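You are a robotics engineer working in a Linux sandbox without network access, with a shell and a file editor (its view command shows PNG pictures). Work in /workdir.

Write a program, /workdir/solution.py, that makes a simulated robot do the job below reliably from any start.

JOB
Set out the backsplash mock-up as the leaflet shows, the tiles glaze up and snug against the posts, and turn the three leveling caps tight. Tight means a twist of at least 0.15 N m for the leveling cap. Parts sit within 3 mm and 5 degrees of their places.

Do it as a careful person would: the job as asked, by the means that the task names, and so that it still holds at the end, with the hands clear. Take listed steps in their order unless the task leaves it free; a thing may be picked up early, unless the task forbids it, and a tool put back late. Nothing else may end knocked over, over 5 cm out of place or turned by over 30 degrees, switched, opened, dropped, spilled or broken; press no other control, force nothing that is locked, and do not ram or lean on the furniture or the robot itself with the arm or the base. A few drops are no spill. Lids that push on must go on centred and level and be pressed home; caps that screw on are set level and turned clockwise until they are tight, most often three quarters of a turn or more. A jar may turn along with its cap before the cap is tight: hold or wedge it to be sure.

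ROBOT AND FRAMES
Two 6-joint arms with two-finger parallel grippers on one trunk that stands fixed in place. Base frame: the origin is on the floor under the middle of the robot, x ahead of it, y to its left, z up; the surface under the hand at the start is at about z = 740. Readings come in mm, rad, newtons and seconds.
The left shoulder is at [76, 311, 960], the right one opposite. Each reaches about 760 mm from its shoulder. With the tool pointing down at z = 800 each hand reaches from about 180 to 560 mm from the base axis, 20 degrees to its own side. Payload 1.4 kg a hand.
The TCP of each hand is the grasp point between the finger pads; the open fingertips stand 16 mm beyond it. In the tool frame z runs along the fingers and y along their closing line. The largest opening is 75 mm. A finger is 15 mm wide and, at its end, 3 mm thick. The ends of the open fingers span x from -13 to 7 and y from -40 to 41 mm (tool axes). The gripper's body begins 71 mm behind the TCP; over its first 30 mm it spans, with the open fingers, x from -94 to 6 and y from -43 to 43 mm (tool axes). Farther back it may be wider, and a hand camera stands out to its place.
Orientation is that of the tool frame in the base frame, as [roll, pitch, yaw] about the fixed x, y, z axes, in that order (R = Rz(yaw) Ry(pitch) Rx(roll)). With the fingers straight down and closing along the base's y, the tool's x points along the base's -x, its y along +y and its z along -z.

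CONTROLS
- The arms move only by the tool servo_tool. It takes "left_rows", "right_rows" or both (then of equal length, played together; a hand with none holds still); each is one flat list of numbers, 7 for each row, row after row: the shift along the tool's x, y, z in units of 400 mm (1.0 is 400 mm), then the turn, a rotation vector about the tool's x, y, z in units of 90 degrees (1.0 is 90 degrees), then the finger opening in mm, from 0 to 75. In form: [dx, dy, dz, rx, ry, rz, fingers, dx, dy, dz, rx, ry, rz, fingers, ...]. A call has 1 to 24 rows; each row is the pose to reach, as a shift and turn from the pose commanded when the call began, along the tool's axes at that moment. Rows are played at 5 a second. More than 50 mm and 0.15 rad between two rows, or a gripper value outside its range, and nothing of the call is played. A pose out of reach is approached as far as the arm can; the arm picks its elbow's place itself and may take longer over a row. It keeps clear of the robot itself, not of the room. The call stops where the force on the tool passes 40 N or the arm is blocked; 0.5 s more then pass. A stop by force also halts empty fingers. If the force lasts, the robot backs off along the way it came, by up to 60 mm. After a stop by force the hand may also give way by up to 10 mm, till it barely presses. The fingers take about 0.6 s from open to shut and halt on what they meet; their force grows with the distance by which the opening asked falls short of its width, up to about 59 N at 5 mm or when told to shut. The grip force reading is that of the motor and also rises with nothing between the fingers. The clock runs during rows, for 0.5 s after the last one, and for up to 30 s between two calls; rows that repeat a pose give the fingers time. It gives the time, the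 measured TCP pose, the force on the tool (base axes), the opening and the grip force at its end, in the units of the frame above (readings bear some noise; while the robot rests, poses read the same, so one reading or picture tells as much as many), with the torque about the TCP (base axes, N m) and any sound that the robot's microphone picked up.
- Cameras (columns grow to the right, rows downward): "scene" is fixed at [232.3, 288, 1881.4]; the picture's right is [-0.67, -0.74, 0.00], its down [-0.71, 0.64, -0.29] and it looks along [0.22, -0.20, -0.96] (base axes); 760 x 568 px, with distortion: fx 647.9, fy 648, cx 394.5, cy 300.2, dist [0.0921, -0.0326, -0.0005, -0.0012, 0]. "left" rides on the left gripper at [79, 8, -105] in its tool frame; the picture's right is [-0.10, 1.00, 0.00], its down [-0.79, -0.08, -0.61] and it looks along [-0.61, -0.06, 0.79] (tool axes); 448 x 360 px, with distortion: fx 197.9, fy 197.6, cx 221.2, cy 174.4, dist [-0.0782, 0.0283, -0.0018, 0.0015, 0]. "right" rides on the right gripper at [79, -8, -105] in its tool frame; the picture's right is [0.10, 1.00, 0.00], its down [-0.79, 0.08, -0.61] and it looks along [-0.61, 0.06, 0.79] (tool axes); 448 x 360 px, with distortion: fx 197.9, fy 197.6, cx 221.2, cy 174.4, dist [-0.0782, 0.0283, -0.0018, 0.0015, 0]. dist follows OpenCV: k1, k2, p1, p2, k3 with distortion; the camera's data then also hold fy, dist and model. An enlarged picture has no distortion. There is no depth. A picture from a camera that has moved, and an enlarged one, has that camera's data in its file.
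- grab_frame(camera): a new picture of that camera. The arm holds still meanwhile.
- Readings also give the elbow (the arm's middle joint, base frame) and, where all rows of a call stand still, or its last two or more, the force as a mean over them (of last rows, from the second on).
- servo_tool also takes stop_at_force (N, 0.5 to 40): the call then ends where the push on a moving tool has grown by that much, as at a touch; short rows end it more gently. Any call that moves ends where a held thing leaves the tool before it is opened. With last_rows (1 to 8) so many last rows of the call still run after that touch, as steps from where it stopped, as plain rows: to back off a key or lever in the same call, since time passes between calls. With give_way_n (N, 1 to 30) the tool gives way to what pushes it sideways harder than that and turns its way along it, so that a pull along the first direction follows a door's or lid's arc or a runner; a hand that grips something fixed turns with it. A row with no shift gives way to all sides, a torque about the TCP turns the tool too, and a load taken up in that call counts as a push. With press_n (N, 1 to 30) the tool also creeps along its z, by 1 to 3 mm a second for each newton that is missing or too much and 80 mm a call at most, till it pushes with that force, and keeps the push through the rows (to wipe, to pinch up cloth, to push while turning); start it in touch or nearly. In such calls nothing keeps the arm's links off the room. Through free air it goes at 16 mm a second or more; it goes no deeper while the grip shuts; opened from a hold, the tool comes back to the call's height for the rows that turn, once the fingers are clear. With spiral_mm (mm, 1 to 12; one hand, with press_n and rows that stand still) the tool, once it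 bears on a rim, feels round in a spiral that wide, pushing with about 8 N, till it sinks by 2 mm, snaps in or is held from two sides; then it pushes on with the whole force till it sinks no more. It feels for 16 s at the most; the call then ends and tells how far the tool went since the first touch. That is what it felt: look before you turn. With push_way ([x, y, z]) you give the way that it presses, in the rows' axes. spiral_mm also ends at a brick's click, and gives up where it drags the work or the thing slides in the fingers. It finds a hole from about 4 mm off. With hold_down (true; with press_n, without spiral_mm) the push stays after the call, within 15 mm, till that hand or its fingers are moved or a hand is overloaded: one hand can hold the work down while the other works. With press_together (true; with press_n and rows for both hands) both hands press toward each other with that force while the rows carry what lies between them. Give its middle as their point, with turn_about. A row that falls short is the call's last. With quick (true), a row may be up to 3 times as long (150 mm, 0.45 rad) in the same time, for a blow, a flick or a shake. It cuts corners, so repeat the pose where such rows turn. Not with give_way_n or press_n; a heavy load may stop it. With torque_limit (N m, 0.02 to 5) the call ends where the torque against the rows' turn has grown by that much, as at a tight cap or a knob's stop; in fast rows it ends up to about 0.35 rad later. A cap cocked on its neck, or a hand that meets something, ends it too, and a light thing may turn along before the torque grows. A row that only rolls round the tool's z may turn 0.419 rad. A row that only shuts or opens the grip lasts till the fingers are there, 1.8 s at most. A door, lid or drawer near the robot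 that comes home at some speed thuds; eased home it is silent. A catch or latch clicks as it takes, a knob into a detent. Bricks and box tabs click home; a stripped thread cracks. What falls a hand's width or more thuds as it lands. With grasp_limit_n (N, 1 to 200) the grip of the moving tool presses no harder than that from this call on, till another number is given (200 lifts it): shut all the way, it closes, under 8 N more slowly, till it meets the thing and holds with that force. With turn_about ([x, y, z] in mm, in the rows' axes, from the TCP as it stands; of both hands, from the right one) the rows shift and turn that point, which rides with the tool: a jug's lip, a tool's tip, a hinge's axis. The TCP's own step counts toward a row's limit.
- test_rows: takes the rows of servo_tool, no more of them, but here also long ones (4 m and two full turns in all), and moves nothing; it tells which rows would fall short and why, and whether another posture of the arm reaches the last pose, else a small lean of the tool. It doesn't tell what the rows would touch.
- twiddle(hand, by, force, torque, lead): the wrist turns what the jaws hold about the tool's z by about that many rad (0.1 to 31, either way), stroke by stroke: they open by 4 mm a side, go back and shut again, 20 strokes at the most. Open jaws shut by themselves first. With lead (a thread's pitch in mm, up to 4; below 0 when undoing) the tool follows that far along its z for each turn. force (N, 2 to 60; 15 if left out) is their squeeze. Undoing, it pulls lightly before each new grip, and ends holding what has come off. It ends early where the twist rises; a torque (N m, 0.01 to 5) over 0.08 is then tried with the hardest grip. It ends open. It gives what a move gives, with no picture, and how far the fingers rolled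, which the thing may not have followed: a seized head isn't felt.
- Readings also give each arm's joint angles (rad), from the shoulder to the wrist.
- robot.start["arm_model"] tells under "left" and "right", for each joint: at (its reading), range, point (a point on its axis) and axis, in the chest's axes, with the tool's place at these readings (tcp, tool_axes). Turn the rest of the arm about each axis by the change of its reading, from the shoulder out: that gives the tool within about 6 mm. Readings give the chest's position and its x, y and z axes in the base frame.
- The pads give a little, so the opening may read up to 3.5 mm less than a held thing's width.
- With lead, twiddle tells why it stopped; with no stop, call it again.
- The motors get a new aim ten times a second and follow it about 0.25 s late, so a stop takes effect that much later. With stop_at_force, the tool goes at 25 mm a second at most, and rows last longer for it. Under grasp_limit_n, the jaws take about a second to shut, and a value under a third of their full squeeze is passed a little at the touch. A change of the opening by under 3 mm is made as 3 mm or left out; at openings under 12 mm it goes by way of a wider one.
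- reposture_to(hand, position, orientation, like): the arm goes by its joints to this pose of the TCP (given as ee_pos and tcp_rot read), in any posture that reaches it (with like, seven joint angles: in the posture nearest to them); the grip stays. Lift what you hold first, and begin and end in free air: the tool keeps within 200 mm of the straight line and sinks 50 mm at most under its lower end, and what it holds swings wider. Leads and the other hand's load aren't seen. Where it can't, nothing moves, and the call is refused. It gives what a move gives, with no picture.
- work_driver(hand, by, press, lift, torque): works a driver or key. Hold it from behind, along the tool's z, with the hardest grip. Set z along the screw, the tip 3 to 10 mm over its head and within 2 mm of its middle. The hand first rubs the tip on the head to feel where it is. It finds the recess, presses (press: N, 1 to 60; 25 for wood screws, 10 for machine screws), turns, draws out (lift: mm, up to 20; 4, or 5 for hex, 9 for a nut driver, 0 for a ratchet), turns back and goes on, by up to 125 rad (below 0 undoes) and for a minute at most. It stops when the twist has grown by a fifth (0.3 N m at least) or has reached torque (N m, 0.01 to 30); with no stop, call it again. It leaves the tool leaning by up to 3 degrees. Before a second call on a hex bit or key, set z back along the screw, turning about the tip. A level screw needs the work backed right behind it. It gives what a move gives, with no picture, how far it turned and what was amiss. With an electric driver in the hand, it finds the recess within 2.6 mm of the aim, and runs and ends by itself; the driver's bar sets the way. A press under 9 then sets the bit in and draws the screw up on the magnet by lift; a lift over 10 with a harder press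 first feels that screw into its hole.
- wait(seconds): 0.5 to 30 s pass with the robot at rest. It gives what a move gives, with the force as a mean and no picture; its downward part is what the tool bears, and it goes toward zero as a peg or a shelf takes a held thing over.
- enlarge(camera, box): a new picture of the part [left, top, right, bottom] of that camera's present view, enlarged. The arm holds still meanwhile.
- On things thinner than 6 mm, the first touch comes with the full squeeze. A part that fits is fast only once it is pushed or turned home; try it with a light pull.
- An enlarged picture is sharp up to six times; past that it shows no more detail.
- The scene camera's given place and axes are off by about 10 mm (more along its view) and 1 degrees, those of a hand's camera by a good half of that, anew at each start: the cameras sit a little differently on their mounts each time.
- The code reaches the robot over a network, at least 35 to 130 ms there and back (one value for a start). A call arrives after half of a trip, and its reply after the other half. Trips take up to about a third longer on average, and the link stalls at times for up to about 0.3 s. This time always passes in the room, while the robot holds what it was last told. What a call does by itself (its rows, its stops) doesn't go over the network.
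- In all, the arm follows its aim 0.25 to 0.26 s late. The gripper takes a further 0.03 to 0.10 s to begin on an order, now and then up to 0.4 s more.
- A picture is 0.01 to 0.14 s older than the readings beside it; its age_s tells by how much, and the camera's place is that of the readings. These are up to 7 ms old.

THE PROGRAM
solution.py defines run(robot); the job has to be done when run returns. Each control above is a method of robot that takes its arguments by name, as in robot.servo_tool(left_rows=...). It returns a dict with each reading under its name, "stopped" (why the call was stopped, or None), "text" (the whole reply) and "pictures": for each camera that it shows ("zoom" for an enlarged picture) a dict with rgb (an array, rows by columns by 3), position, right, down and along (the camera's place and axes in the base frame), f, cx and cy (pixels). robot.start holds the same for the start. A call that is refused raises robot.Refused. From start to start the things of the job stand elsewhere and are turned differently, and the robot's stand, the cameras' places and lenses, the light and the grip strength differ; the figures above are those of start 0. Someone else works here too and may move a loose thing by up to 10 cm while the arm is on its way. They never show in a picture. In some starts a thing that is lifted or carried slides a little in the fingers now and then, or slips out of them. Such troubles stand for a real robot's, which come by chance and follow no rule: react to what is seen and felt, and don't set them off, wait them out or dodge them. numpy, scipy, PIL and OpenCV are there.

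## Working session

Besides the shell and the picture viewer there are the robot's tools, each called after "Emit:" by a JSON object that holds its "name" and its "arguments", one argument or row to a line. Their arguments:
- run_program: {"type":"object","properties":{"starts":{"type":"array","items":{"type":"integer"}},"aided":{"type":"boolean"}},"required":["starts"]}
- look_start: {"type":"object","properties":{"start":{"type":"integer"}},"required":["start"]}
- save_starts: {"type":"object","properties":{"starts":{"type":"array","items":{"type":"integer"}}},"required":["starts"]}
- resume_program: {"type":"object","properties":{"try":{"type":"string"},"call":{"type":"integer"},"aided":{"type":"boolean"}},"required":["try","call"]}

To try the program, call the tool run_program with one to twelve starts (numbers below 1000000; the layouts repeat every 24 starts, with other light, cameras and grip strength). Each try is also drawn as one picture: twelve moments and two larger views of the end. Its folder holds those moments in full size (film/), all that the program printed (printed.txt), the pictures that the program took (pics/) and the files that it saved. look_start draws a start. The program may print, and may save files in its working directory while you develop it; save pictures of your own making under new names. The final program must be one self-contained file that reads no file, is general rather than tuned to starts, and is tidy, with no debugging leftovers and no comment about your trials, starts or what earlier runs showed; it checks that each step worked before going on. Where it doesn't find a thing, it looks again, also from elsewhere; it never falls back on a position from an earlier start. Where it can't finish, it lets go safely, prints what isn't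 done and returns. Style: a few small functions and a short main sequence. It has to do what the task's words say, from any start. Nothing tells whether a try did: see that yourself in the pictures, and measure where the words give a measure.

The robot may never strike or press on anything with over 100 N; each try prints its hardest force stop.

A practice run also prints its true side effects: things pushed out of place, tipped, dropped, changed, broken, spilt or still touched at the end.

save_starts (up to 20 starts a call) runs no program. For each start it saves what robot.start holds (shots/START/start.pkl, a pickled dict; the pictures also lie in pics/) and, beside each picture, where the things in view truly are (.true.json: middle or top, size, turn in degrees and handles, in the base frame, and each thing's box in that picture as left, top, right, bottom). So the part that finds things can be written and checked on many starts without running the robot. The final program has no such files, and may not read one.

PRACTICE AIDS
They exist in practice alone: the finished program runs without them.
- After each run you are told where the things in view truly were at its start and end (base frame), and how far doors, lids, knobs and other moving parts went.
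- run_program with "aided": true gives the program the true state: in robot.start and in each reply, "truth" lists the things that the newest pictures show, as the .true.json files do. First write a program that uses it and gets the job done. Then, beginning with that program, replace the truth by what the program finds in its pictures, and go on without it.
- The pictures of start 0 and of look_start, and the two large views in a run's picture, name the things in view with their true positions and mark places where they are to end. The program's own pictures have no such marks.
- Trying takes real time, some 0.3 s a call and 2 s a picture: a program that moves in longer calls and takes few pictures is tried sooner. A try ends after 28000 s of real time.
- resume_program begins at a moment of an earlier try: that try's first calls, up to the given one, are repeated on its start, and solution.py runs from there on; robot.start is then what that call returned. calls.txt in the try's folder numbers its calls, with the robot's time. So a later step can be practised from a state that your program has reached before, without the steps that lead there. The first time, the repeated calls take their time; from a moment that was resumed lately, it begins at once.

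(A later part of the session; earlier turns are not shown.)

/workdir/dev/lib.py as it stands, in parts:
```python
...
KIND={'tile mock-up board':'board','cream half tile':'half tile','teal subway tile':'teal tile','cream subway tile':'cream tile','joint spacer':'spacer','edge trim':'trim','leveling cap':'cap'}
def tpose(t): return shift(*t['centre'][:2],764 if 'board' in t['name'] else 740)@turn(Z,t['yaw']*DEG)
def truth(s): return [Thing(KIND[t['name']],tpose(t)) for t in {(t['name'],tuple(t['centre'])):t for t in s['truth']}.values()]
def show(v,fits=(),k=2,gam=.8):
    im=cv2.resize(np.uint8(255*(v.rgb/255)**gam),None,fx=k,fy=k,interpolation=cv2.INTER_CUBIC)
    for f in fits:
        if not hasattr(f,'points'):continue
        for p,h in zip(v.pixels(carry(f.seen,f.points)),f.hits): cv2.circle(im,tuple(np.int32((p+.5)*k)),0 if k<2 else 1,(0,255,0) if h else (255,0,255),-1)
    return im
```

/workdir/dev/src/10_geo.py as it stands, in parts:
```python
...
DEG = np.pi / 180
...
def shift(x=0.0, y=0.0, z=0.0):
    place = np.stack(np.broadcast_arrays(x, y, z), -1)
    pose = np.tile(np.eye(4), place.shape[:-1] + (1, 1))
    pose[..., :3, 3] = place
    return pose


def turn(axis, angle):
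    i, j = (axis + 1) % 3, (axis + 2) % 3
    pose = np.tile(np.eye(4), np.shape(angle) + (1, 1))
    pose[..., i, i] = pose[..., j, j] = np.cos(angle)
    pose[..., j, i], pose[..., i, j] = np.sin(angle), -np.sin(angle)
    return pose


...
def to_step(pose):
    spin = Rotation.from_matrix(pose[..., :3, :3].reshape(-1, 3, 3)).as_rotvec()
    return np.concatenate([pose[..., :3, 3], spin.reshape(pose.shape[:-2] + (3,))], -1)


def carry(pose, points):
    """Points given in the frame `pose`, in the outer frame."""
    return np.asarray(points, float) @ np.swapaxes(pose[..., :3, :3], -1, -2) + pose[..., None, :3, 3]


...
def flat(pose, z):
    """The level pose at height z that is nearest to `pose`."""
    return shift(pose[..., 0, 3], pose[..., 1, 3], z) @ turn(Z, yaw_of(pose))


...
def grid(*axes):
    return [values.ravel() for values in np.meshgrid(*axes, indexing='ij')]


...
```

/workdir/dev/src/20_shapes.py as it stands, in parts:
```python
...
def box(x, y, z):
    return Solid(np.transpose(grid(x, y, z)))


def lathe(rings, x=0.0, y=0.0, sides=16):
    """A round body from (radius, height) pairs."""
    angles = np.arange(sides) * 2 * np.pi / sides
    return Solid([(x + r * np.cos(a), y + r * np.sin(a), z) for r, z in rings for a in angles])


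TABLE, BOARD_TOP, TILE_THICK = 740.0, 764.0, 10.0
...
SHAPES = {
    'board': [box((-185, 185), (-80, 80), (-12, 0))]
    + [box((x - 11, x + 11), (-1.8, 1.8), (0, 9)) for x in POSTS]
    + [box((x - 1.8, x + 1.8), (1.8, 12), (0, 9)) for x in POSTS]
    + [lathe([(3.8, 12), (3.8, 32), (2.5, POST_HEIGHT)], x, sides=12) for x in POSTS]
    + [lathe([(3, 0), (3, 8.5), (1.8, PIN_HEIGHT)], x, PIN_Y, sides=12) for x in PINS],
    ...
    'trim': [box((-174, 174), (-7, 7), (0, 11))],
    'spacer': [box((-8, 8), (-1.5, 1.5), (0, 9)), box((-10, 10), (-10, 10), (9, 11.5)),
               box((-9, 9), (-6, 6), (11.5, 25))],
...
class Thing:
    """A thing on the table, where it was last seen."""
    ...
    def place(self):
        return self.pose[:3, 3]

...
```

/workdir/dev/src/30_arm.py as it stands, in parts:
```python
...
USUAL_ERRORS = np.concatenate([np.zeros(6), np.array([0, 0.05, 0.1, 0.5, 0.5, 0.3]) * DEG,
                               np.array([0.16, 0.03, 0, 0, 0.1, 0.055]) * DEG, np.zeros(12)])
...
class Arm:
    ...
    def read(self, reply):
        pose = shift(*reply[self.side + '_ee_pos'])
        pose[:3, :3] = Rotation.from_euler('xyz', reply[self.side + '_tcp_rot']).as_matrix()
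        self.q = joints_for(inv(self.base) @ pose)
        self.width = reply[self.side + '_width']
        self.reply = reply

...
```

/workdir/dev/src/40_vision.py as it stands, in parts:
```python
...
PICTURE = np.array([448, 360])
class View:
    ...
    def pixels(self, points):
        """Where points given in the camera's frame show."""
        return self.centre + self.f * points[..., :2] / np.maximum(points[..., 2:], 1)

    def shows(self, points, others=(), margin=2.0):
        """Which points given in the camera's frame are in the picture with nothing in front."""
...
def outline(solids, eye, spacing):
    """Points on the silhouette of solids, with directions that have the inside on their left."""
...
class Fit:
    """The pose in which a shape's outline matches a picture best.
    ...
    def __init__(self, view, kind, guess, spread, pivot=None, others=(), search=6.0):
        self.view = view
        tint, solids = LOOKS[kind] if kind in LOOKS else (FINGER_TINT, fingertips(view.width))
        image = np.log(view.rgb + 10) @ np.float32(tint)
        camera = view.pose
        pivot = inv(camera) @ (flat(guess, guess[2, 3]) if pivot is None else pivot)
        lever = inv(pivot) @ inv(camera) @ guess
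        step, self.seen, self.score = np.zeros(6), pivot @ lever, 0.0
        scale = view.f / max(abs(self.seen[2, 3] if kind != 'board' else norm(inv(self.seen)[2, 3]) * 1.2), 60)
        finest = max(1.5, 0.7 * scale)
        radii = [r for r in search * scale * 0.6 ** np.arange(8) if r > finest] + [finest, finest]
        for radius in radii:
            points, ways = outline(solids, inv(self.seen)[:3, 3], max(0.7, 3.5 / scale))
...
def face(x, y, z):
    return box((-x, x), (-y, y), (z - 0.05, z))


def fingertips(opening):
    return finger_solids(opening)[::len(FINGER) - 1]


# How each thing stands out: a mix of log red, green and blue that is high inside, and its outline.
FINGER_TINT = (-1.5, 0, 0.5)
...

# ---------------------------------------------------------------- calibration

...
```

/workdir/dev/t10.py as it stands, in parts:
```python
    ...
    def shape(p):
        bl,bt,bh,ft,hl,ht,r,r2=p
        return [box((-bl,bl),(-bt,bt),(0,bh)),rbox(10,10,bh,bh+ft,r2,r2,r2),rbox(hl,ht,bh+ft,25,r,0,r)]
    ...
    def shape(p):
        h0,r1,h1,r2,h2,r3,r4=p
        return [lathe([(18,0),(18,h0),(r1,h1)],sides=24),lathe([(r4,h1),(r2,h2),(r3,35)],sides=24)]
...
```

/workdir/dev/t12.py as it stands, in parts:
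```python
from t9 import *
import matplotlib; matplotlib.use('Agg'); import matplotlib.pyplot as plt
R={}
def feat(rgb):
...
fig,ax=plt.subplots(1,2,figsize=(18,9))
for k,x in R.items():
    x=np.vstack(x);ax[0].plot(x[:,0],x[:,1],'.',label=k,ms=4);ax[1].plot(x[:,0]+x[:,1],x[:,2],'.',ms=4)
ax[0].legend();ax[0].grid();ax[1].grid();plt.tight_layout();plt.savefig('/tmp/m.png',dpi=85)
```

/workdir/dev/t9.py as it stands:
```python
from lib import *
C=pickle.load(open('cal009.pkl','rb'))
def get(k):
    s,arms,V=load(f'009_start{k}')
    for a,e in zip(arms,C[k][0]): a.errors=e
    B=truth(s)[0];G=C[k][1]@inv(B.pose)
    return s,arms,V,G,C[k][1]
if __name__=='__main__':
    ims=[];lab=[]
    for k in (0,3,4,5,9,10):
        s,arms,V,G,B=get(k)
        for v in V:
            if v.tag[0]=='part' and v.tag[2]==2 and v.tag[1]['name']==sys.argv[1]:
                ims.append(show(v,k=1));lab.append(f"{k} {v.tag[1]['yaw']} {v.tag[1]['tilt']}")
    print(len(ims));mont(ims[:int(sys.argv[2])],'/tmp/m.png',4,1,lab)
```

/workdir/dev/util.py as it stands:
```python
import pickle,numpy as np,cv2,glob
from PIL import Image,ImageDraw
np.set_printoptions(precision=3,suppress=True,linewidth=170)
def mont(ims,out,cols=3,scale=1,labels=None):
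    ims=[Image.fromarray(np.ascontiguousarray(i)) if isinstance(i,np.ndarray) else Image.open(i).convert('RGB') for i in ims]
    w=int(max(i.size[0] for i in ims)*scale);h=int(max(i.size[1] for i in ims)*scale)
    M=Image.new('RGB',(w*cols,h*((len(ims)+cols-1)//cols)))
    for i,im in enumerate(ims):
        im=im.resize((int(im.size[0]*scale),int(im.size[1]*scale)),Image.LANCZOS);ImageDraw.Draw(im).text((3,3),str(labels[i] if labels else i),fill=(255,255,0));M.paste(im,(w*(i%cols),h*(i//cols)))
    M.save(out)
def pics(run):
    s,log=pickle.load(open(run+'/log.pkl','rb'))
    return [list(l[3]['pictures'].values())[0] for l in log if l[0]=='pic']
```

View /tmp/m.png

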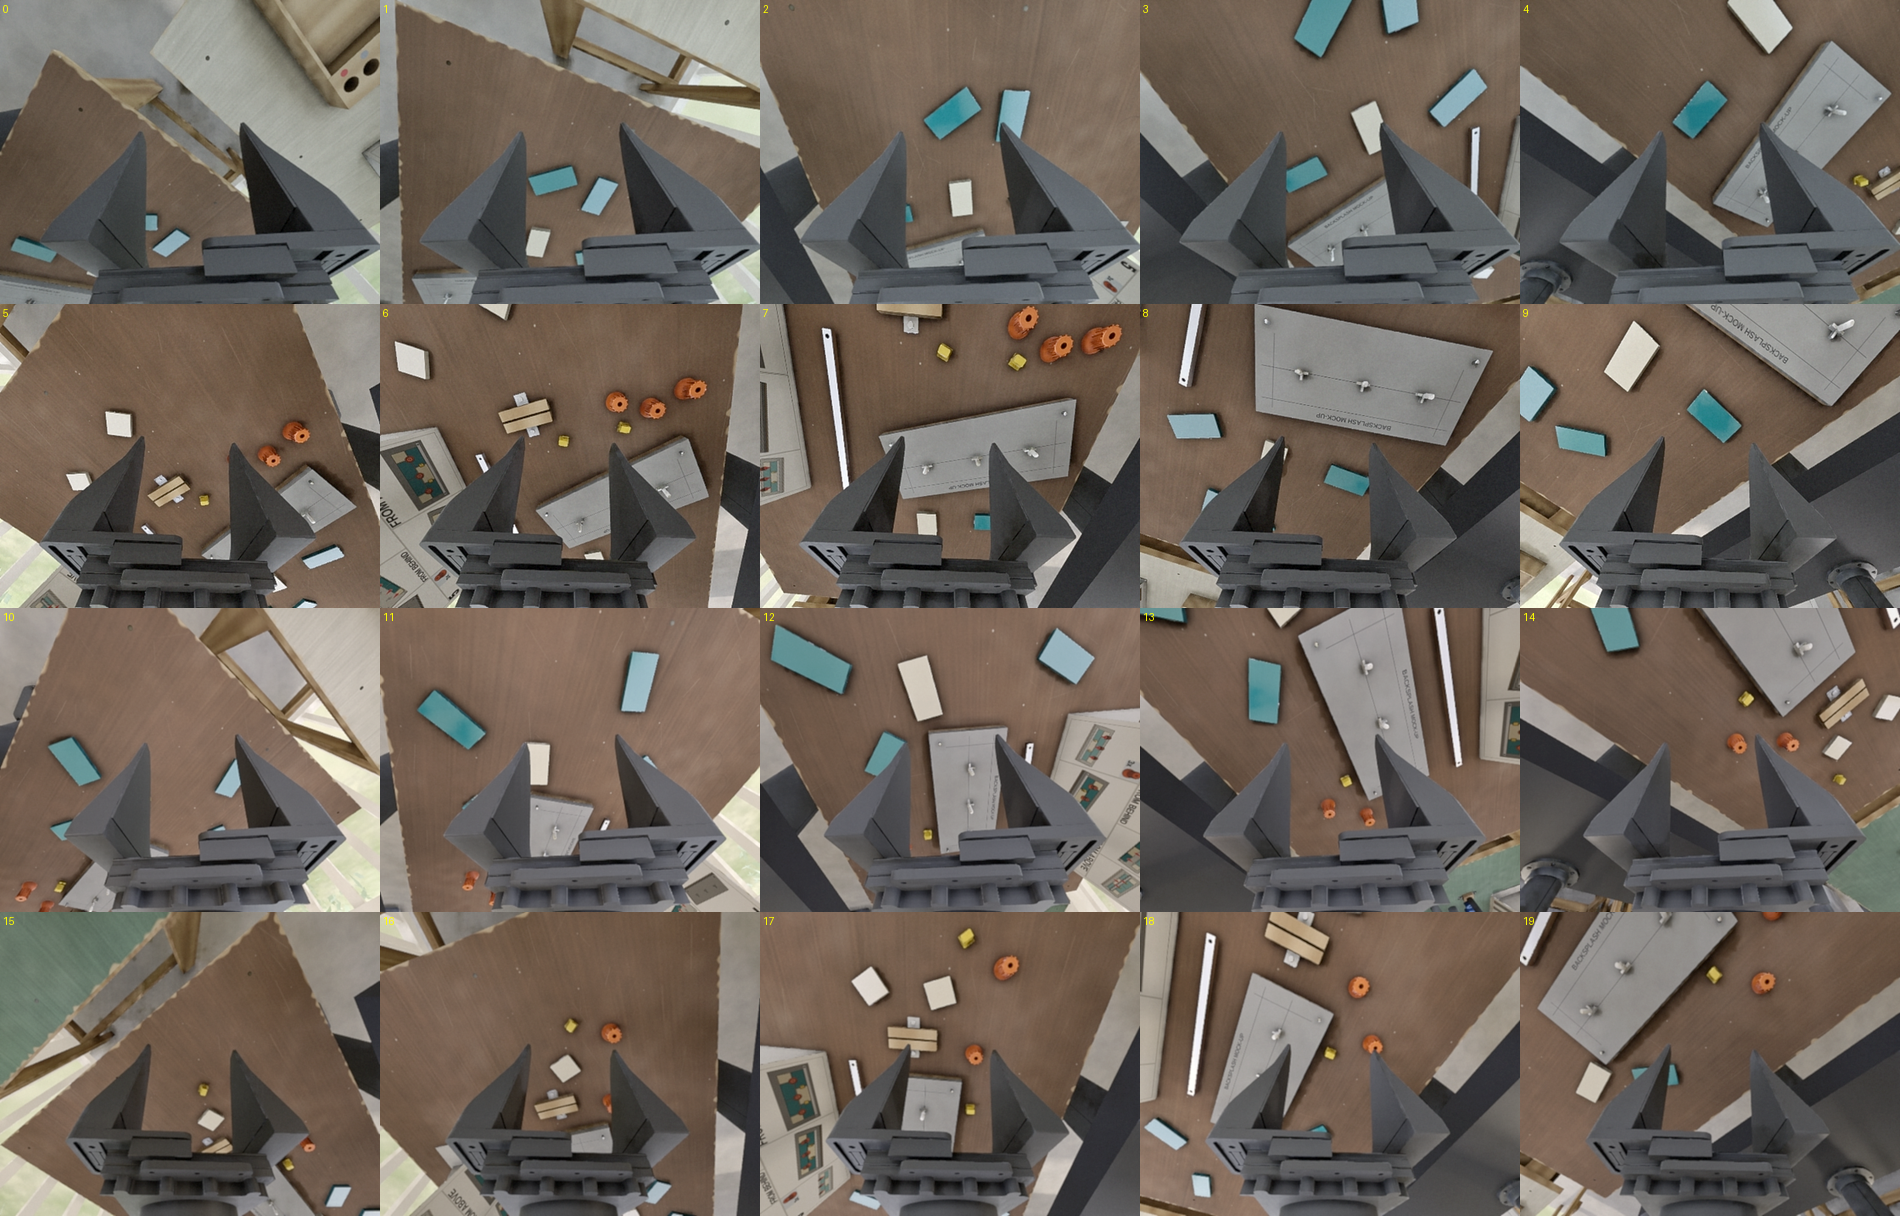

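```bash
cd /workdir/dev; python3 - <<'E'
s=open('t12.py').read()
s=s.replace("import matplotlib; matplotlib.use('Agg'); import matplotlib.pyplot as plt\n","")
s=s[:s.index('fig,ax')]+'''
for k,x in R.items():
    x=np.vstack(x);print(k,len(x),*[np.percentile(x[:,i],[1,10,50,90,99]) for i in range(3)])
'''
open('t12.py','w').write(s)
E
python3 t12.py
```

```text
0 [0.25 0.22 4.39] [0.01 0.02 0.08] 4.189655 4.553877
0 [0.24 0.2  4.22] [0.01 0.01 0.08] 4.0073333 4.3438053
3 [0.18 0.19 4.41] [0.01 0.01 0.06] 4.304065 4.5108595
3 [0.23 0.22 4.38] [0.01 0.01 0.08] 4.204693 4.5217886
4 [0.24 0.22 4.4 ] [0.01 0.01 0.11] 4.0775375 4.5217886
4 [0.26 0.24 4.31] [0.01 0.02 0.09] 4.1271343 4.5108595
5 [0.22 0.19 4.47] [0.01 0.01 0.09] 4.304065 4.634729
5 [0.25 0.21 4.35] [0.01 0.02 0.08] 4.158883 4.543295
9 [0.24 0.19 4.48] [0.01 0.01 0.09] 4.26268 4.634729
9 [0.24 0.21 4.39] [0.01 0.02 0.06] 4.2904596 4.574711
10 [0.26 0.25 4.39] [0.01 0.01 0.08] 4.189655 4.553877
10 [0.22 0.22 4.31] [0.01 0.01 0.08] 4.0943446 4.4188404
table 5623 [-0.17 -0.03  0.    0.03  0.09] [-0.13 -0.04  0.    0.05  0.2 ] [-0.65 -0.19  0.    0.14  0.66]
teal tile 177 [-1.58 -1.53 -0.69 -0.38 -0.29] [-0.29 -0.28 -0.25 -0.22 -0.19] [0.2  0.27 0.52 0.78 0.96]
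cream tile 69 [-0.24 -0.23 -0.21 -0.19 -0.19] [-0.22 -0.19 -0.15 -0.11 -0.1 ] [0.73 0.77 0.87 1.   1.09]
board 173 [-0.25 -0.25 -0.23 -0.21 -0.19] [-0.24 -0.22 -0.2  -0.17 -0.15] [0.35 0.42 0.52 0.6  0.67]
trim 108 [-0.28 -0.26 -0.24 -0.2   0.05] [-0.28 -0.27 -0.24 -0.16  0.07] [-0.41  0.64  0.93  1.17  1.26]
cap 200 [0.13 0.18 0.31 0.37 0.41] [-0.03  0.06  0.28  0.43  0.5 ] [0.17 0.23 0.33 0.47 0.64]
half tile 116 [-0.25 -0.24 -0.22 -0.2  -0.18] [-0.23 -0.21 -0.18 -0.13 -0.12] [0.79 0.85 0.96 1.04 1.11]
spacer 139 [-0.16 -0.14 -0.12 -0.09  0.1 ] [0.18 0.26 0.47 0.74 0.83] [-0.69  0.68  0.81  0.9   0.98]
```

```bash
cd /workdir/dev; cat > t13.py <<'E'
from t9 import *
import lib
out=[];R={}
rng=np.random.default_rng(0)
for k in (0,3,4,5,9,10):
    s,arms,V,G,B=get(k)
    for v in V:
        if v.tag[0]=='part' and v.tag[1]['name'] in('cream half tile','teal subway tile','cream subway tile','edge trim'):
            t=v.tag[1];g=flat(G@tpose(t),740);kind=KIND[t['name']]
            f=Fit(v,kind,g@shift(*rng.normal(0,2,2))@turn(Z,rng.normal(0,.03)),[8,8,6,.02,.02,.2],search=10)
            R.setdefault((kind,v.tag[2]),[]).append([f.score,*to_step(inv(g)@f.pose)*[1,1,1,57,57,57]])
            if v.tag[2]==2:out.append((f.score,kind,f))
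for k,x in R.items():
    x=np.array(x);print(k,len(x),'score',np.sort(x[:,0])[:4],'mean',x[:,1:].mean(0),'sd',x[:,1:].std(0))
ims=[]
for kind in('teal tile','cream tile','half tile'):
    o=sorted([x for x in out if x[1]==kind],key=lambda x:x[0]);ims+=[show(x[2].view,[x[2]],k=2) for x in (o[0],o[len(o)//2])]
mont([ims[i] for i in(0,2,4,1,3,5)],'/tmp/m.png',3,.72)
E
python3 t13.py
```

```text
('teal tile', 1) 39 score [0.75 0.79 0.83 0.83] mean [-0.25 -0.88  2.32 -0.05  0.1  -0.1 ] sd [2.34 2.42 1.6  0.47 0.64 0.42]
('teal tile', 2) 39 score [0.72 0.72 0.73 0.73] mean [-0.17 -0.78  0.1   0.01 -0.27 -0.04] sd [2.56 2.61 2.05 0.75 1.02 0.48]
('cream tile', 1) 12 score [0.9  0.97 0.99 0.99] mean [-0.39  0.73  2.68  0.46 -0.39 -0.4 ] sd [1.69 2.68 1.12 0.75 0.75 0.48]
('cream tile', 2) 12 score [0.7  0.71 0.72 0.87] mean [-0.33  0.51  4.25  0.72 -0.5  -0.36] sd [1.56 3.62 2.06 1.1  1.6  0.34]
('half tile', 1) 16 score [0.72 0.96 0.97 0.97] mean [-0.42 -1.49  5.75 -0.09 -0.13  0.11] sd [2.06 2.17 1.85 0.34 0.39 0.46]
('half tile', 2) 16 score [0.7  0.71 0.71 0.71] mean [-1.2  -1.46  5.66  0.22  0.08  0.09] sd [2.78 2.92 1.99 1.01 0.97 0.53]
('trim', 1) 5 score [0.91 0.99 1.   1.  ] mean [ 2.06 -2.95  8.19  1.13  0.12  0.04] sd [7.07 2.04 8.17 0.84 0.35 0.37]
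('trim', 2) 5 score [1. 1. 1. 1.] mean [-1.72 -2.    4.06  0.26  0.63  0.27] sd [1.68 1.45 3.24 0.15 1.01 0.55]
```

View /tmp/m.png

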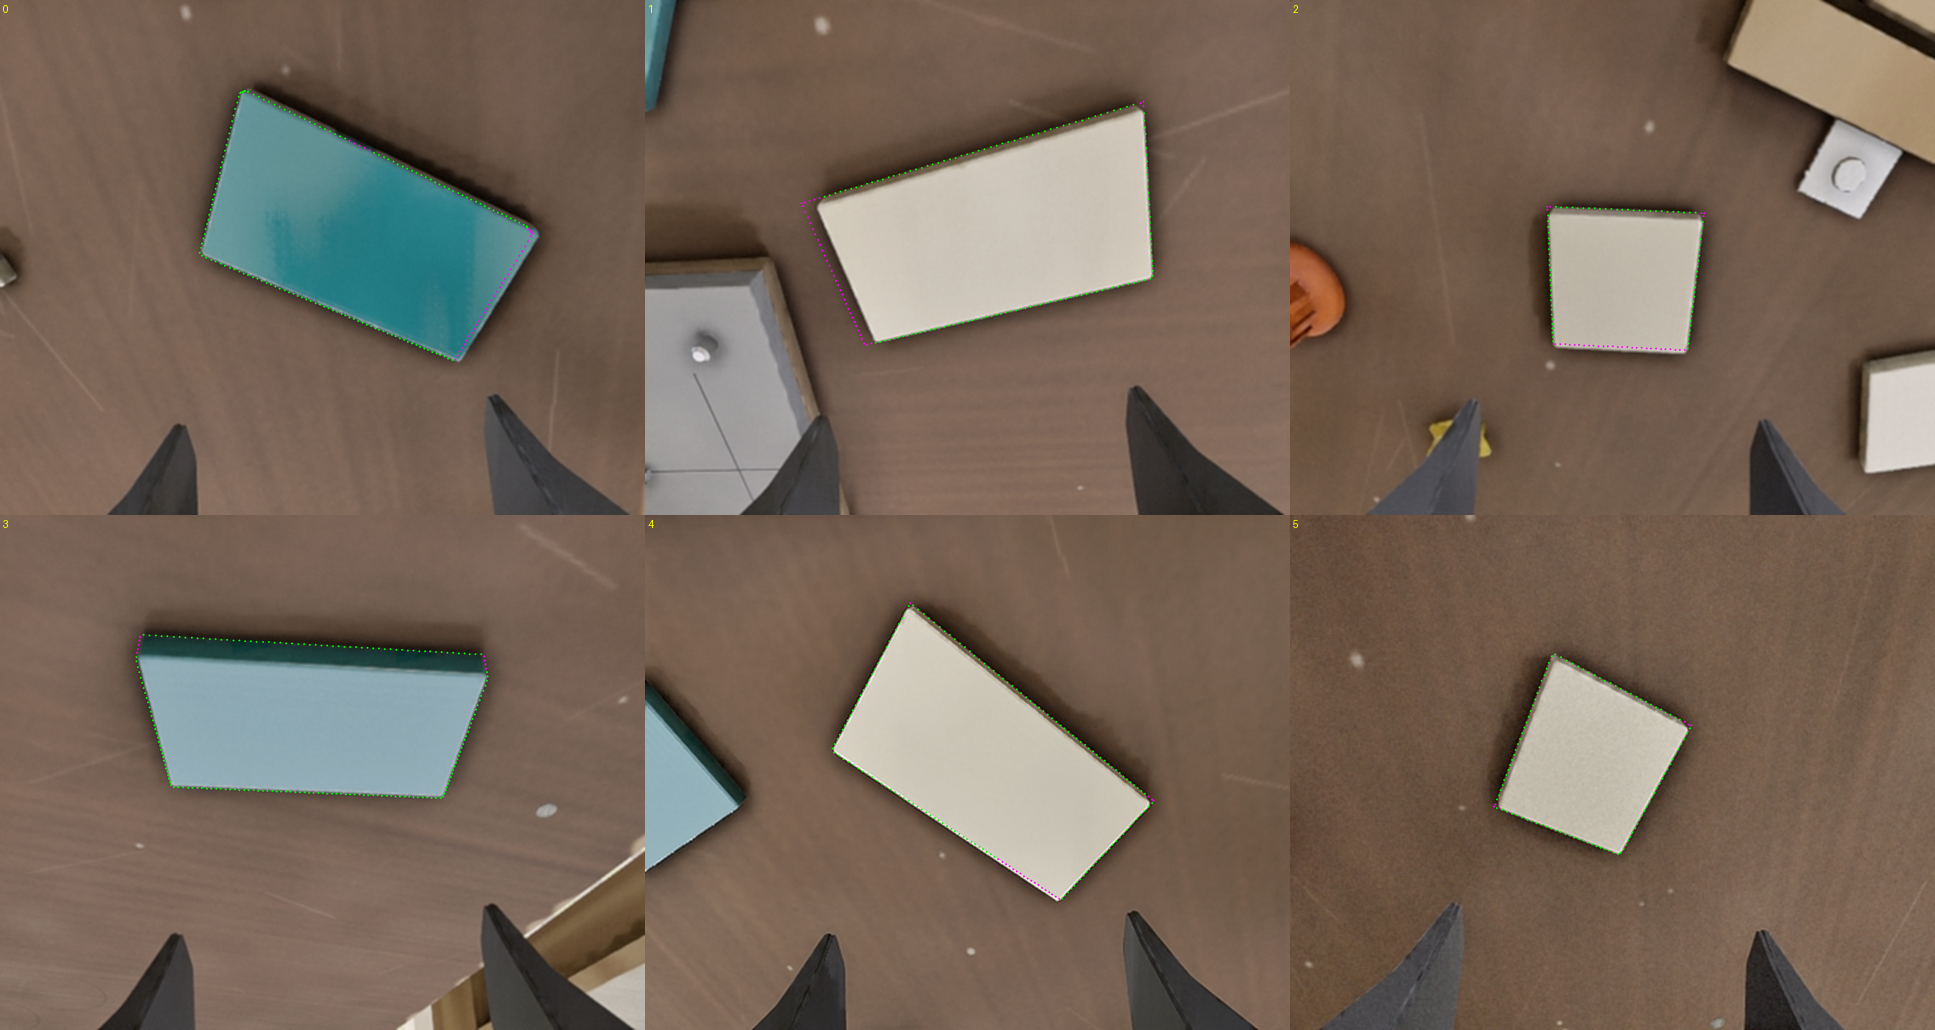

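```bash
cd /workdir/dev; python3 - <<'E'
s=open('src/40_vision.py').read()
s=s.replace("""        tint, solids = LOOKS[kind] if kind in LOOKS else (FINGER_TINT, fingertips(view.width))
        image = np.log(view.rgb + 10) @ np.float32(tint)
""","""        power, tint, solids = LOOKS[kind]
        solids = solids or fingertips(view.width)
        image = (((view.rgb + 10) / 120) ** power - 1) @ np.float32(tint) / power
""")
a=s.index("# How each thing stands out");b=s.index("# ---------------------------------------------------------------- calibration")
s=s[:a]+'''# How each thing stands out: a power and a mix of red, green and blue that is high inside, and its outline.
LOOKS = {
    'board': (0.05, (0, 0.3, 0.7), [face(185, 80, 0)]),
    'teal tile': (1.5, (-0.7, 0.7, 0.7), [face(49.6, 24.6, 9.8)]),
    'cream tile': (3.0, (0.25, 0.25, 0), [face(49.6, 24.6, 9.8)]),
    'half tile': (3.0, (0.25, 0.25, 0), [face(23.6, 24.6, 9.8)]),
    'trim': (3.0, (0, 0.25, 0.25), [face(174, 7, 11)]),
    'spacer': (1.0, (0, 1, -1), SHAPES['spacer']),
    'cap': (1.0, (1, -1, 0), SHAPES['cap']),
    'fingers': (0.05, (-1.5, 0, 0.5), None),
}


'''+s[b:]
open('src/40_vision.py','w').write(s)
s=open('src/20_shapes.py').read()
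a=s.index("    'spacer': [");b=s.index("    'block'")
s=s[:a]+'''    'spacer': [box((-8.7, 8.7), (-1.3, 1.3), (0, 8.3)), box((-9.8, 9.8), (-9.8, 9.8), (8.3, 10.5)),
               box((-8.2, 8.2), (-5.6, 5.6), (10.5, 24.6))],
    'cap': [lathe([(18, 0), (18, 2.8), (13.5, 11)], sides=24), lathe([(12.7, 11), (12.7, 32.5), (11.5, 35)], sides=24)],
'''+s[b:]
open('src/20_shapes.py','w').write(s)
E
sed -i "s/in('cream half tile','teal subway tile','cream subway tile','edge trim')/!='x' and not v.tag[1]['tilt']/; s/kind=KIND\[t\['name'\]\]/kind=KIND[t['name']];g=g@turn(Z,90*DEG*(kind=='spacer'))/" t13.py; python3 t13.py
```

```text
('teal tile', 1) 39 score [0.99 0.99 0.99 0.99] mean [-0.32 -0.99  1.93 -0.04 -0.05 -0.11] sd [2.37 2.31 1.38 0.42 0.54 0.37]
('teal tile', 2) 39 score [0.99 0.99 0.99 0.99] mean [-0.31 -0.91  1.9   0.01 -0.02 -0.06] sd [2.43 2.2  1.44 0.73 0.67 0.4 ]
('cream tile', 1) 12 score [1. 1. 1. 1.] mean [-0.58  1.24  0.57  0.12 -0.2  -0.34] sd [1.64 2.59 1.42 0.33 0.25 0.32]
('cream tile', 2) 12 score [1. 1. 1. 1.] mean [-0.62  1.28  0.99  0.31 -0.2  -0.3 ] sd [1.81 2.77 1.71 0.55 0.36 0.32]
('half tile', 1) 16 score [0.98 1.   1.   1.  ] mean [ 0.83 -1.    1.9  -0.18 -0.    0.14] sd [1.66 1.71 1.12 0.22 0.23 0.46]
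('half tile', 2) 16 score [0.99 0.99 1.   1.  ] mean [ 0.79 -0.92  2.25 -0.37 -0.01  0.09] sd [1.65 1.7  1.02 0.41 0.35 0.4 ]
('spacer', 1) 19 score [0.73 0.93 0.95 0.96] mean [ 0.93 -0.04  2.8  -0.01  0.02  0.51] sd [2.11 1.96 1.88 0.11 0.1  1.22]
('spacer', 2) 19 score [0.9  0.91 0.96 0.96] mean [ 1.34  0.27  2.14  0.11 -0.21 -0.05] sd [1.98 1.79 1.93 0.64 0.54 0.48]
('trim', 1) 5 score [0.99 1.   1.   1.  ] mean [-0.69  1.44 -2.68 -0.57  0.08  0.13] sd [1.78 0.67 2.   0.66 0.3  0.45]
('trim', 2) 5 score [1. 1. 1. 1.] mean [ 0.63  2.14 -3.92 -0.39  0.2   0.29] sd [1.69 1.24 2.19 0.18 0.55 0.84]
('cap', 1) 36 score [0.97 0.98 0.98 0.98] mean [ 0.05 -0.18  4.24  0.02 -0.01 -0.32] sd [1.93 1.7  0.95 0.24 0.27 1.97]
('cap', 2) 36 score [0.87 0.87 0.88 0.88] mean [ 0.01 -0.32  2.89 -0.06  0.01  0.08] sd [1.94 1.59 0.54 0.19 0.27 2.51]
```

View /tmp/m.png

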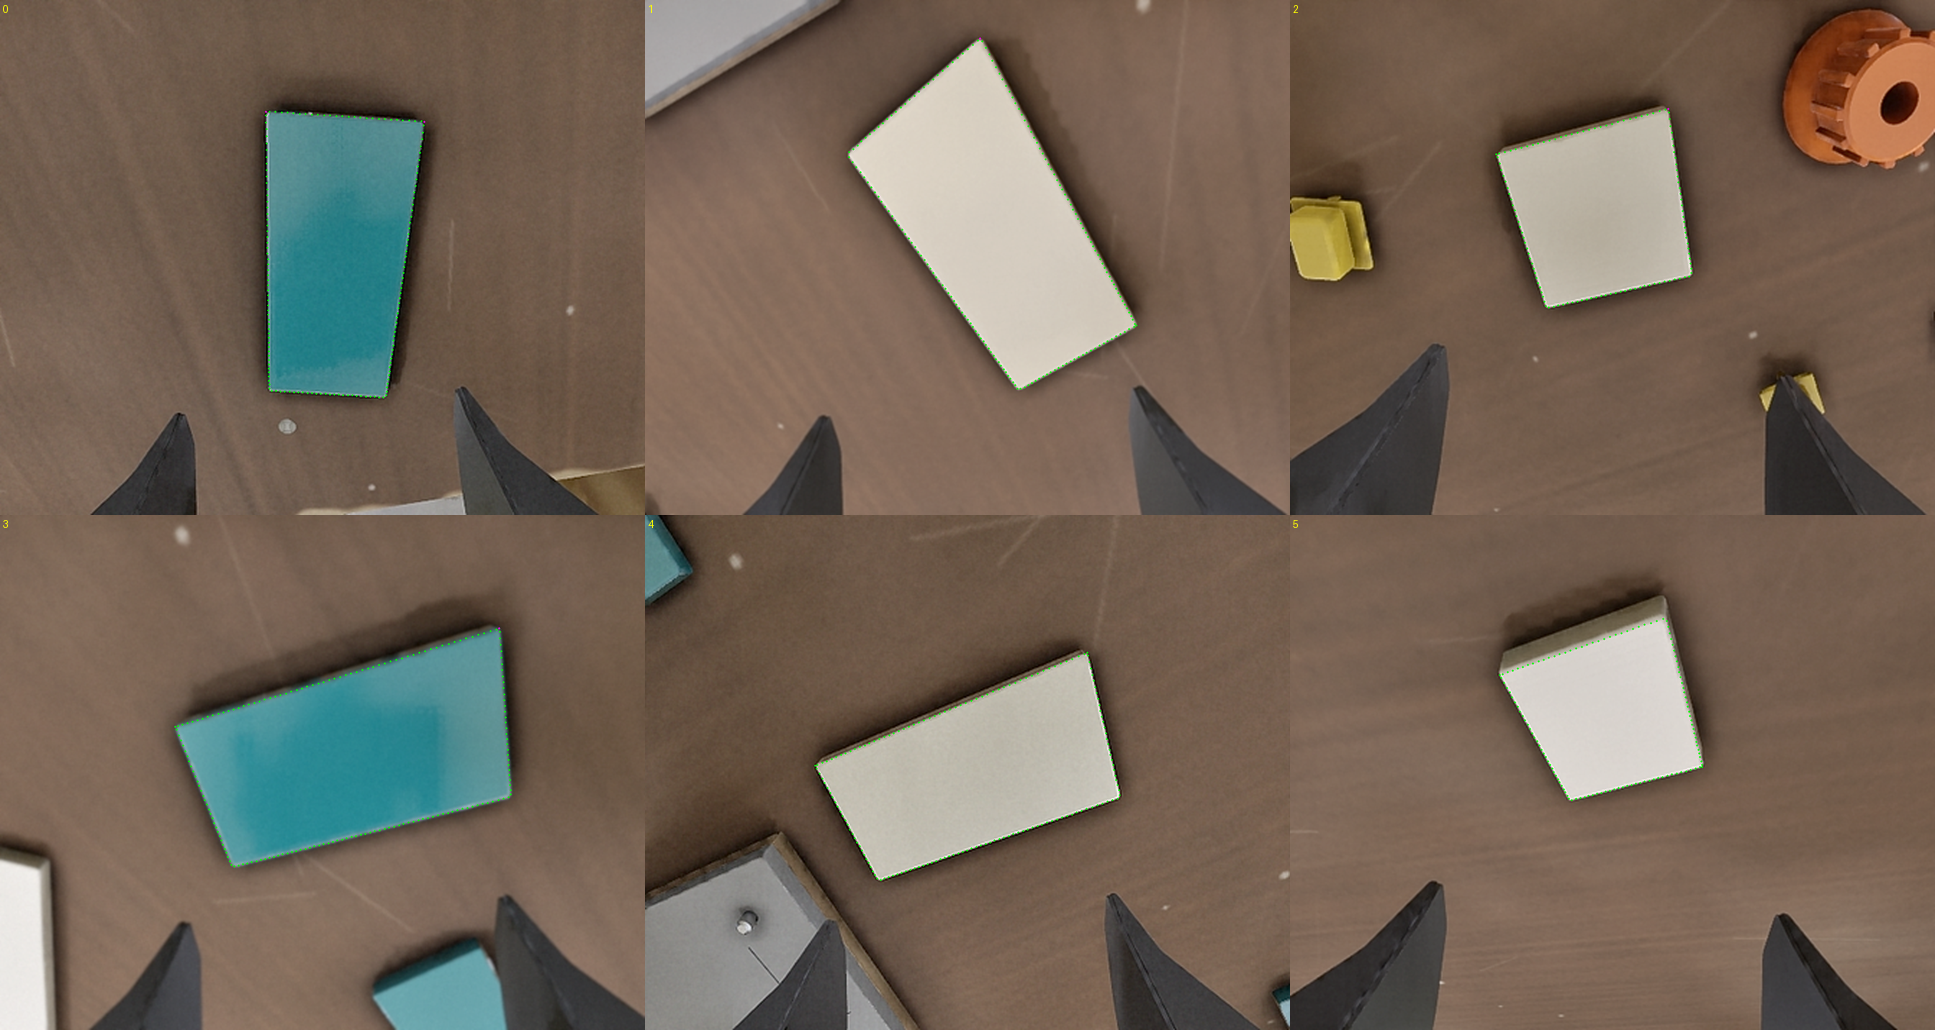

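```bash
cd /workdir/dev; python3 - <<'E'
s=open('src/40_vision.py').read()
s=s.replace("face(49.6, 24.6, 9.8)","face(49.8, 24.8, 9.9)").replace("face(23.6, 24.6, 9.8)","face(23.8, 24.8, 9.9)").replace("face(174, 7, 11)","face(173.9, 6.87, 11)")
a=s.index("# ---------------------------------------------------------------- calibration")
open('src/44_calib.py','w').write('\n'+s[a:].rstrip()+'\n\n')
open('src/40_vision.py','w').write(s[:a].rstrip()+'\n\n')
s=open('src/20_shapes.py').read()
s=s.replace("(-80, 80), (-12, 0))","(-80, 80), (-24, 0))").replace("lathe([(18, 0), (18, 2.8), (13.5, 11)], sides=24), lathe([(12.7, 11), (12.7, 32.5), (11.5, 35)], sides=24)","lathe([(18.2, 0), (18.2, 2.8), (13.5, 11)], sides=24), lathe([(12.9, 11), (12.9, 32.5), (11.7, 35)], sides=24)")
open('src/20_shapes.py','w').write(s)
E
cat > src/42_map.py <<'E'

# ---------------------------------------------------------------- a map of the table

CELL = 2.0
MAP = np.stack(np.meshgrid(np.arange(200, 840, CELL), np.arange(-780, 780, CELL), TABLE + 11, indexing='ij'), -1)[:, :, 0]


def colours(view):
    """Redness, yellowness and brightness against the brown of the table, and where the hand leaves them in view."""
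    red, green, blue = np.log(view.rgb + 8).transpose(2, 0, 1)
    image = np.dstack([red - green, green - blue, green])
    brown = np.all(np.abs(image - TABLE_COLOUR) < (0.1, 0.11, 0.55), 2)
    image -= np.median(image[brown], 0) if brown.mean() > 0.05 else TABLE_COLOUR
    rows, columns = grid(np.arange(1.5, PICTURE[1], 4), np.arange(1.5, PICTURE[0], 4))
    rays = np.column_stack([(np.column_stack([columns, rows]) - view.centre) / view.f, np.ones(len(rows))])
    free = view.shows(400 * rays, margin=6).reshape(PICTURE[::-1] // 4).repeat(4, 0).repeat(4, 1)
    return np.dstack([image * free[..., None], free]).astype(np.float32)


TABLE_COLOUR = np.array([0.24, 0.21, 4.38])


def mosaic(views):
    """The colours of the table top from above, blended so that near and steep views count most."""
    total = np.zeros(MAP.shape[:2] + (4,))
    for view in views:
        camera = view.pose
        points = carry(inv(camera), MAP)
        steepness = (camera[2, 3] - TABLE) / norm(points, axis=2)
        weight = steepness ** 8 * (points[..., 2] > 30) * (steepness > 0.4)
        total += weight[..., None] * cv2.remap(colours(view), view.pixels(points).astype(np.float32), None, cv2.INTER_LINEAR)
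    return total[..., :3] / (total[..., 3:] + 1e-12)


def find_things(views):
    """The things whose colour and size show in the views."""
    red, yellow, bright = mosaic(views).transpose(2, 0, 1)
    pale = (red + yellow < -0.22) & (red > -0.3)
    teal = (red < -0.3) & (yellow < -0.1)
    kinds = [('board', pale & (bright > 0.2), (310, 430), (125, 210)),
             ('teal tile', teal, (82, 125), (38, 72)),
             ('cream tile', pale & (bright > 0.66), (84, 116), (38, 64)),
             ('half tile', pale & (bright > 0.66), (39, 62), (37, 60)),
             ('trim', (red + yellow < -0.25) & (bright > 0.66), (310, 375), (6, 28)),
             ('spacer', (yellow - red > 0.3) & (bright > 0.2), (14, 50), (11, 36)),
             ('cap', (red > 0.12) & (red + yellow > 0.25), (28, 85), (24, 55)),
             ('block', (yellow - red > 0.08) & (red > -0.16) & (yellow < 0.22) & (bright > 0.35), (60, 120), (28, 70))]
    things = []
    for kind, mask, lengths, widths in kinds:
        mask = cv2.morphologyEx(np.uint8(mask), cv2.MORPH_CLOSE, np.ones((5, 5) if kind == 'block' else (2, 2)))
        mask = cv2.morphologyEx(mask, cv2.MORPH_OPEN, np.ones((21, 21) if kind == 'board' else (3, 3)))
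        for contour in cv2.findContours(mask, cv2.RETR_EXTERNAL, cv2.CHAIN_APPROX_NONE)[0]:
            middle, size, angle = cv2.minAreaRect(np.float32(MAP[contour[:, 0, 1], contour[:, 0, 0], :2]))
            length, width = max(size) + CELL, min(size) + CELL
            filled = cv2.contourArea(contour) * CELL ** 2 / (size[0] * size[1] + 1)
            if lengths[0] < length < lengths[1] and widths[0] < width < widths[1] and filled > 0.55:
                height = BOARD_TOP if kind == 'board' else TABLE
                things.append(Thing(kind, shift(*middle, height) @ turn(Z, (angle + 90 * (size[1] > size[0])) * DEG)))
    return things

E
cat > t14.py <<'E'
from t9 import *
import lib,time
ims=[]
def pic(M,T):
    l=M[...,2]+4.6;g=l;r=g+M[...,0]+.24;b=g-M[...,1]-.21;im=np.uint8(np.clip(np.exp(np.dstack([r,g,b]))-8,0,255)).copy()
    for t in T:
        c=carry(t.pose,t.corners);h=cv2.convexHull(np.int32((c[:,[1,0]]-(-780,200))/2));cv2.polylines(im,[h],True,(0,255,0))
    return im[::-1,::-1]
for k in (0,3,4,5,9,10):
    s,arms,V,G,B=get(k);S=[v for v in V if v.tag[0]=='survey'];T=truth(s)
    for t in T:t.pose=G@t.pose
    t0=time.time();F=find_things(S);print(k,round(time.time()-t0,1),end=' ')
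    for f in F:
        d=min([norm(t.place[:2]-f.place[:2]) for t in T if t.kind==f.kind] or [-1]);print(f'{f.kind[:4]}{d:.0f}',end=' ')
    print('MISSING',[t.kind for t in T if not any(f.kind==t.kind and norm(t.place[:2]-f.place[:2])<20 for f in F)])
    ims.append(pic(mosaic(S),F))
    for a in arms:a.errors=USUAL_ERRORS.copy()
    b=truth(s)[0]
    print('   raw',[to_step(inv(b.pose)@f.pose)[[0,1,5]]*(1,1,57) for a in arms+[None] for f in find_things([v for v in S if v.arm is a or a is None]) if f.kind=='board'])
mont(ims,'/tmp/m.png',2,1.2)
E
python3 t14.py
```

```text
Traceback (most recent call last):
  File "/workdir/dev/t14.py", line 12, in <module>
    t0=time.time();F=find_things(S);print(k,round(time.time()-t0,1),end=' ')
                     ~~~~~~~~~~~^^^
  File "/workdir/dev/src/42_map.py", line 37, in find_things
    red, yellow, bright = mosaic(views).transpose(2, 0, 1)
                          ~~~~~~^^^^^^^
  File "/workdir/dev/src/42_map.py", line 31, in mosaic
    total += weight[..., None] * cv2.remap(colours(view), view.pixels(points).astype(np.float32), None, cv2.INTER_LINEAR)
                                           ~~~~~~~^^^^^^
  File "/workdir/dev/src/42_map.py", line 17, in colours
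    return np.dstack([image * free[..., None], free]).astype(np.float32)
                      ~~~~~~^~~~~~~~~~~~~~~~~
ValueError: operands could not be broadcast together with shapes (358,448,3) (360,448,1) 
```

View /tmp/m.png

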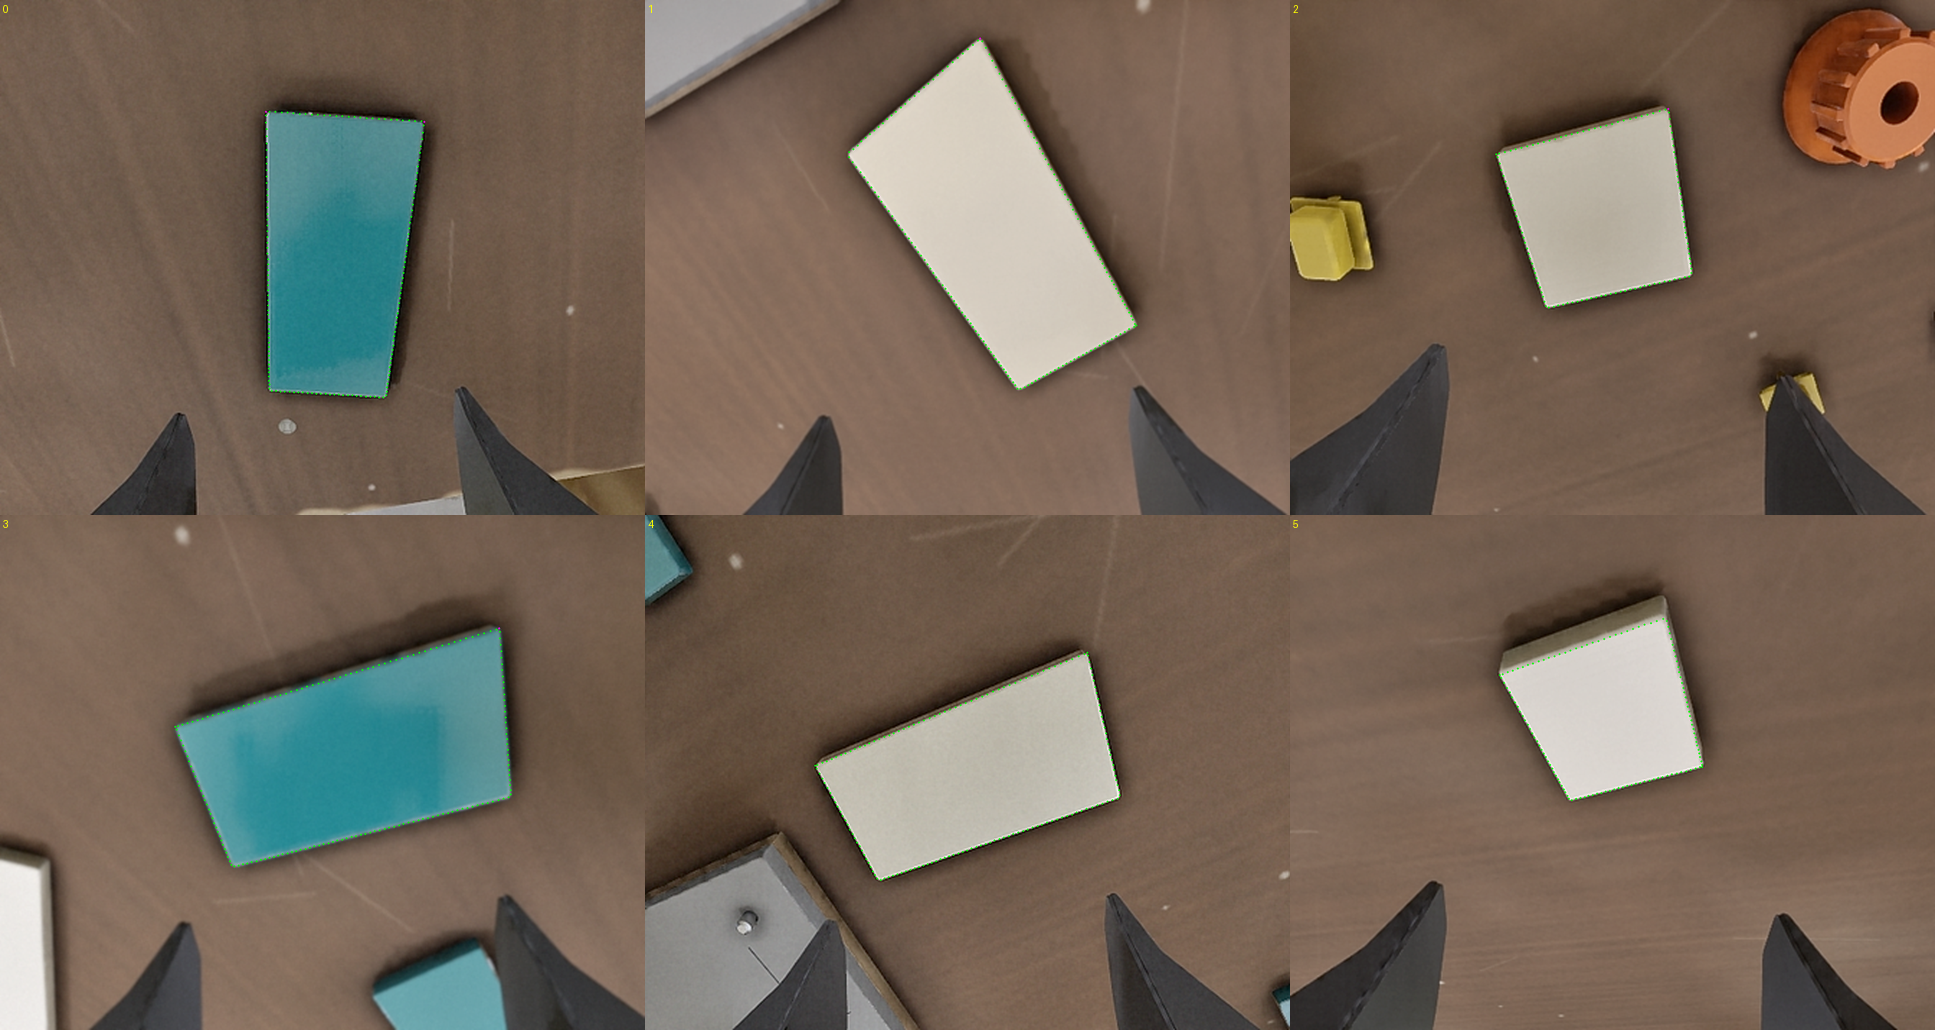

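```bash
cd /workdir/dev; python3 - <<'E'
s=open('src/42_map.py').read()
s=s.replace("""    free = view.shows(400 * rays, margin=6).reshape(PICTURE[::-1] // 4).repeat(4, 0).repeat(4, 1)
""","""    free = cv2.resize(np.uint8(view.shows(400 * rays, margin=6)).reshape(PICTURE[::-1] // 4), red.shape[::-1])
""")
open('src/42_map.py','w').write(s)
E
python3 t14.py
```

```text
0 0.9 boar4 teal4 teal2 teal4 teal6 crea4 half3 half4 trim2 spac311 spac9 spac3 cap3 cap4 cap4 bloc-1 MISSING []
   raw [array([  -7.15,   -2.17, -178.73]), array([  15.72,   -8.54, -178.34]), array([  1.62,  -4.99, 178.78])]
3 0.8 boar1 teal5 teal5 teal7 teal5 crea4 half4 half3 trim2 spac2 spac3 cap1 cap3 cap3 bloc-1 bloc-1 MISSING []
   raw [array([ 4.54,  6.86, -0.05]), array([4.67, 2.7 , 0.11])]
4 0.8 boar5 teal6 teal6 teal0 teal3 crea3 half3 half4 trim6 spac10 spac649 spac2 cap3 cap4 cap1 bloc-1 MISSING []
   raw [array([   4.98,    9.33, -178.65]), array([  4.64,   2.42, 178.56]), array([  3.23,   2.42, 178.61])]
5 0.8 boar6 teal6 teal5 teal5 teal3 crea6 half1 half2 trim3 spac4 spac2 cap1 cap4 cap2 bloc-1 MISSING []
   raw [array([ 21.28,  11.68, 178.83]), array([ -2.84,  11.99, 177.96]), array([  5.02,  11.01, 177.98])]
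9 0.8 boar7 teal8 teal7 teal5 teal6 crea429 crea6 half4 half2 trim9 spac2 spac3 cap2 cap4 cap3 bloc-1 MISSING []
   raw [array([-18.02,   7.35, 178.91]), array([ -33.89,   -6.59, -178.08]), array([ -22.17,    9.61, -178.08])]
10 0.7 boar5 teal5 teal5 teal8 teal7 crea6 half2 half0 trim2 spac9 spac673 spac1 cap3 cap2 cap2 bloc-1 MISSING []
   raw [array([   5.22,    8.06, -177.51]), array([  6.1 ,   6.43, 177.2 ]), array([   1.91,    5.19, -177.95])]
```

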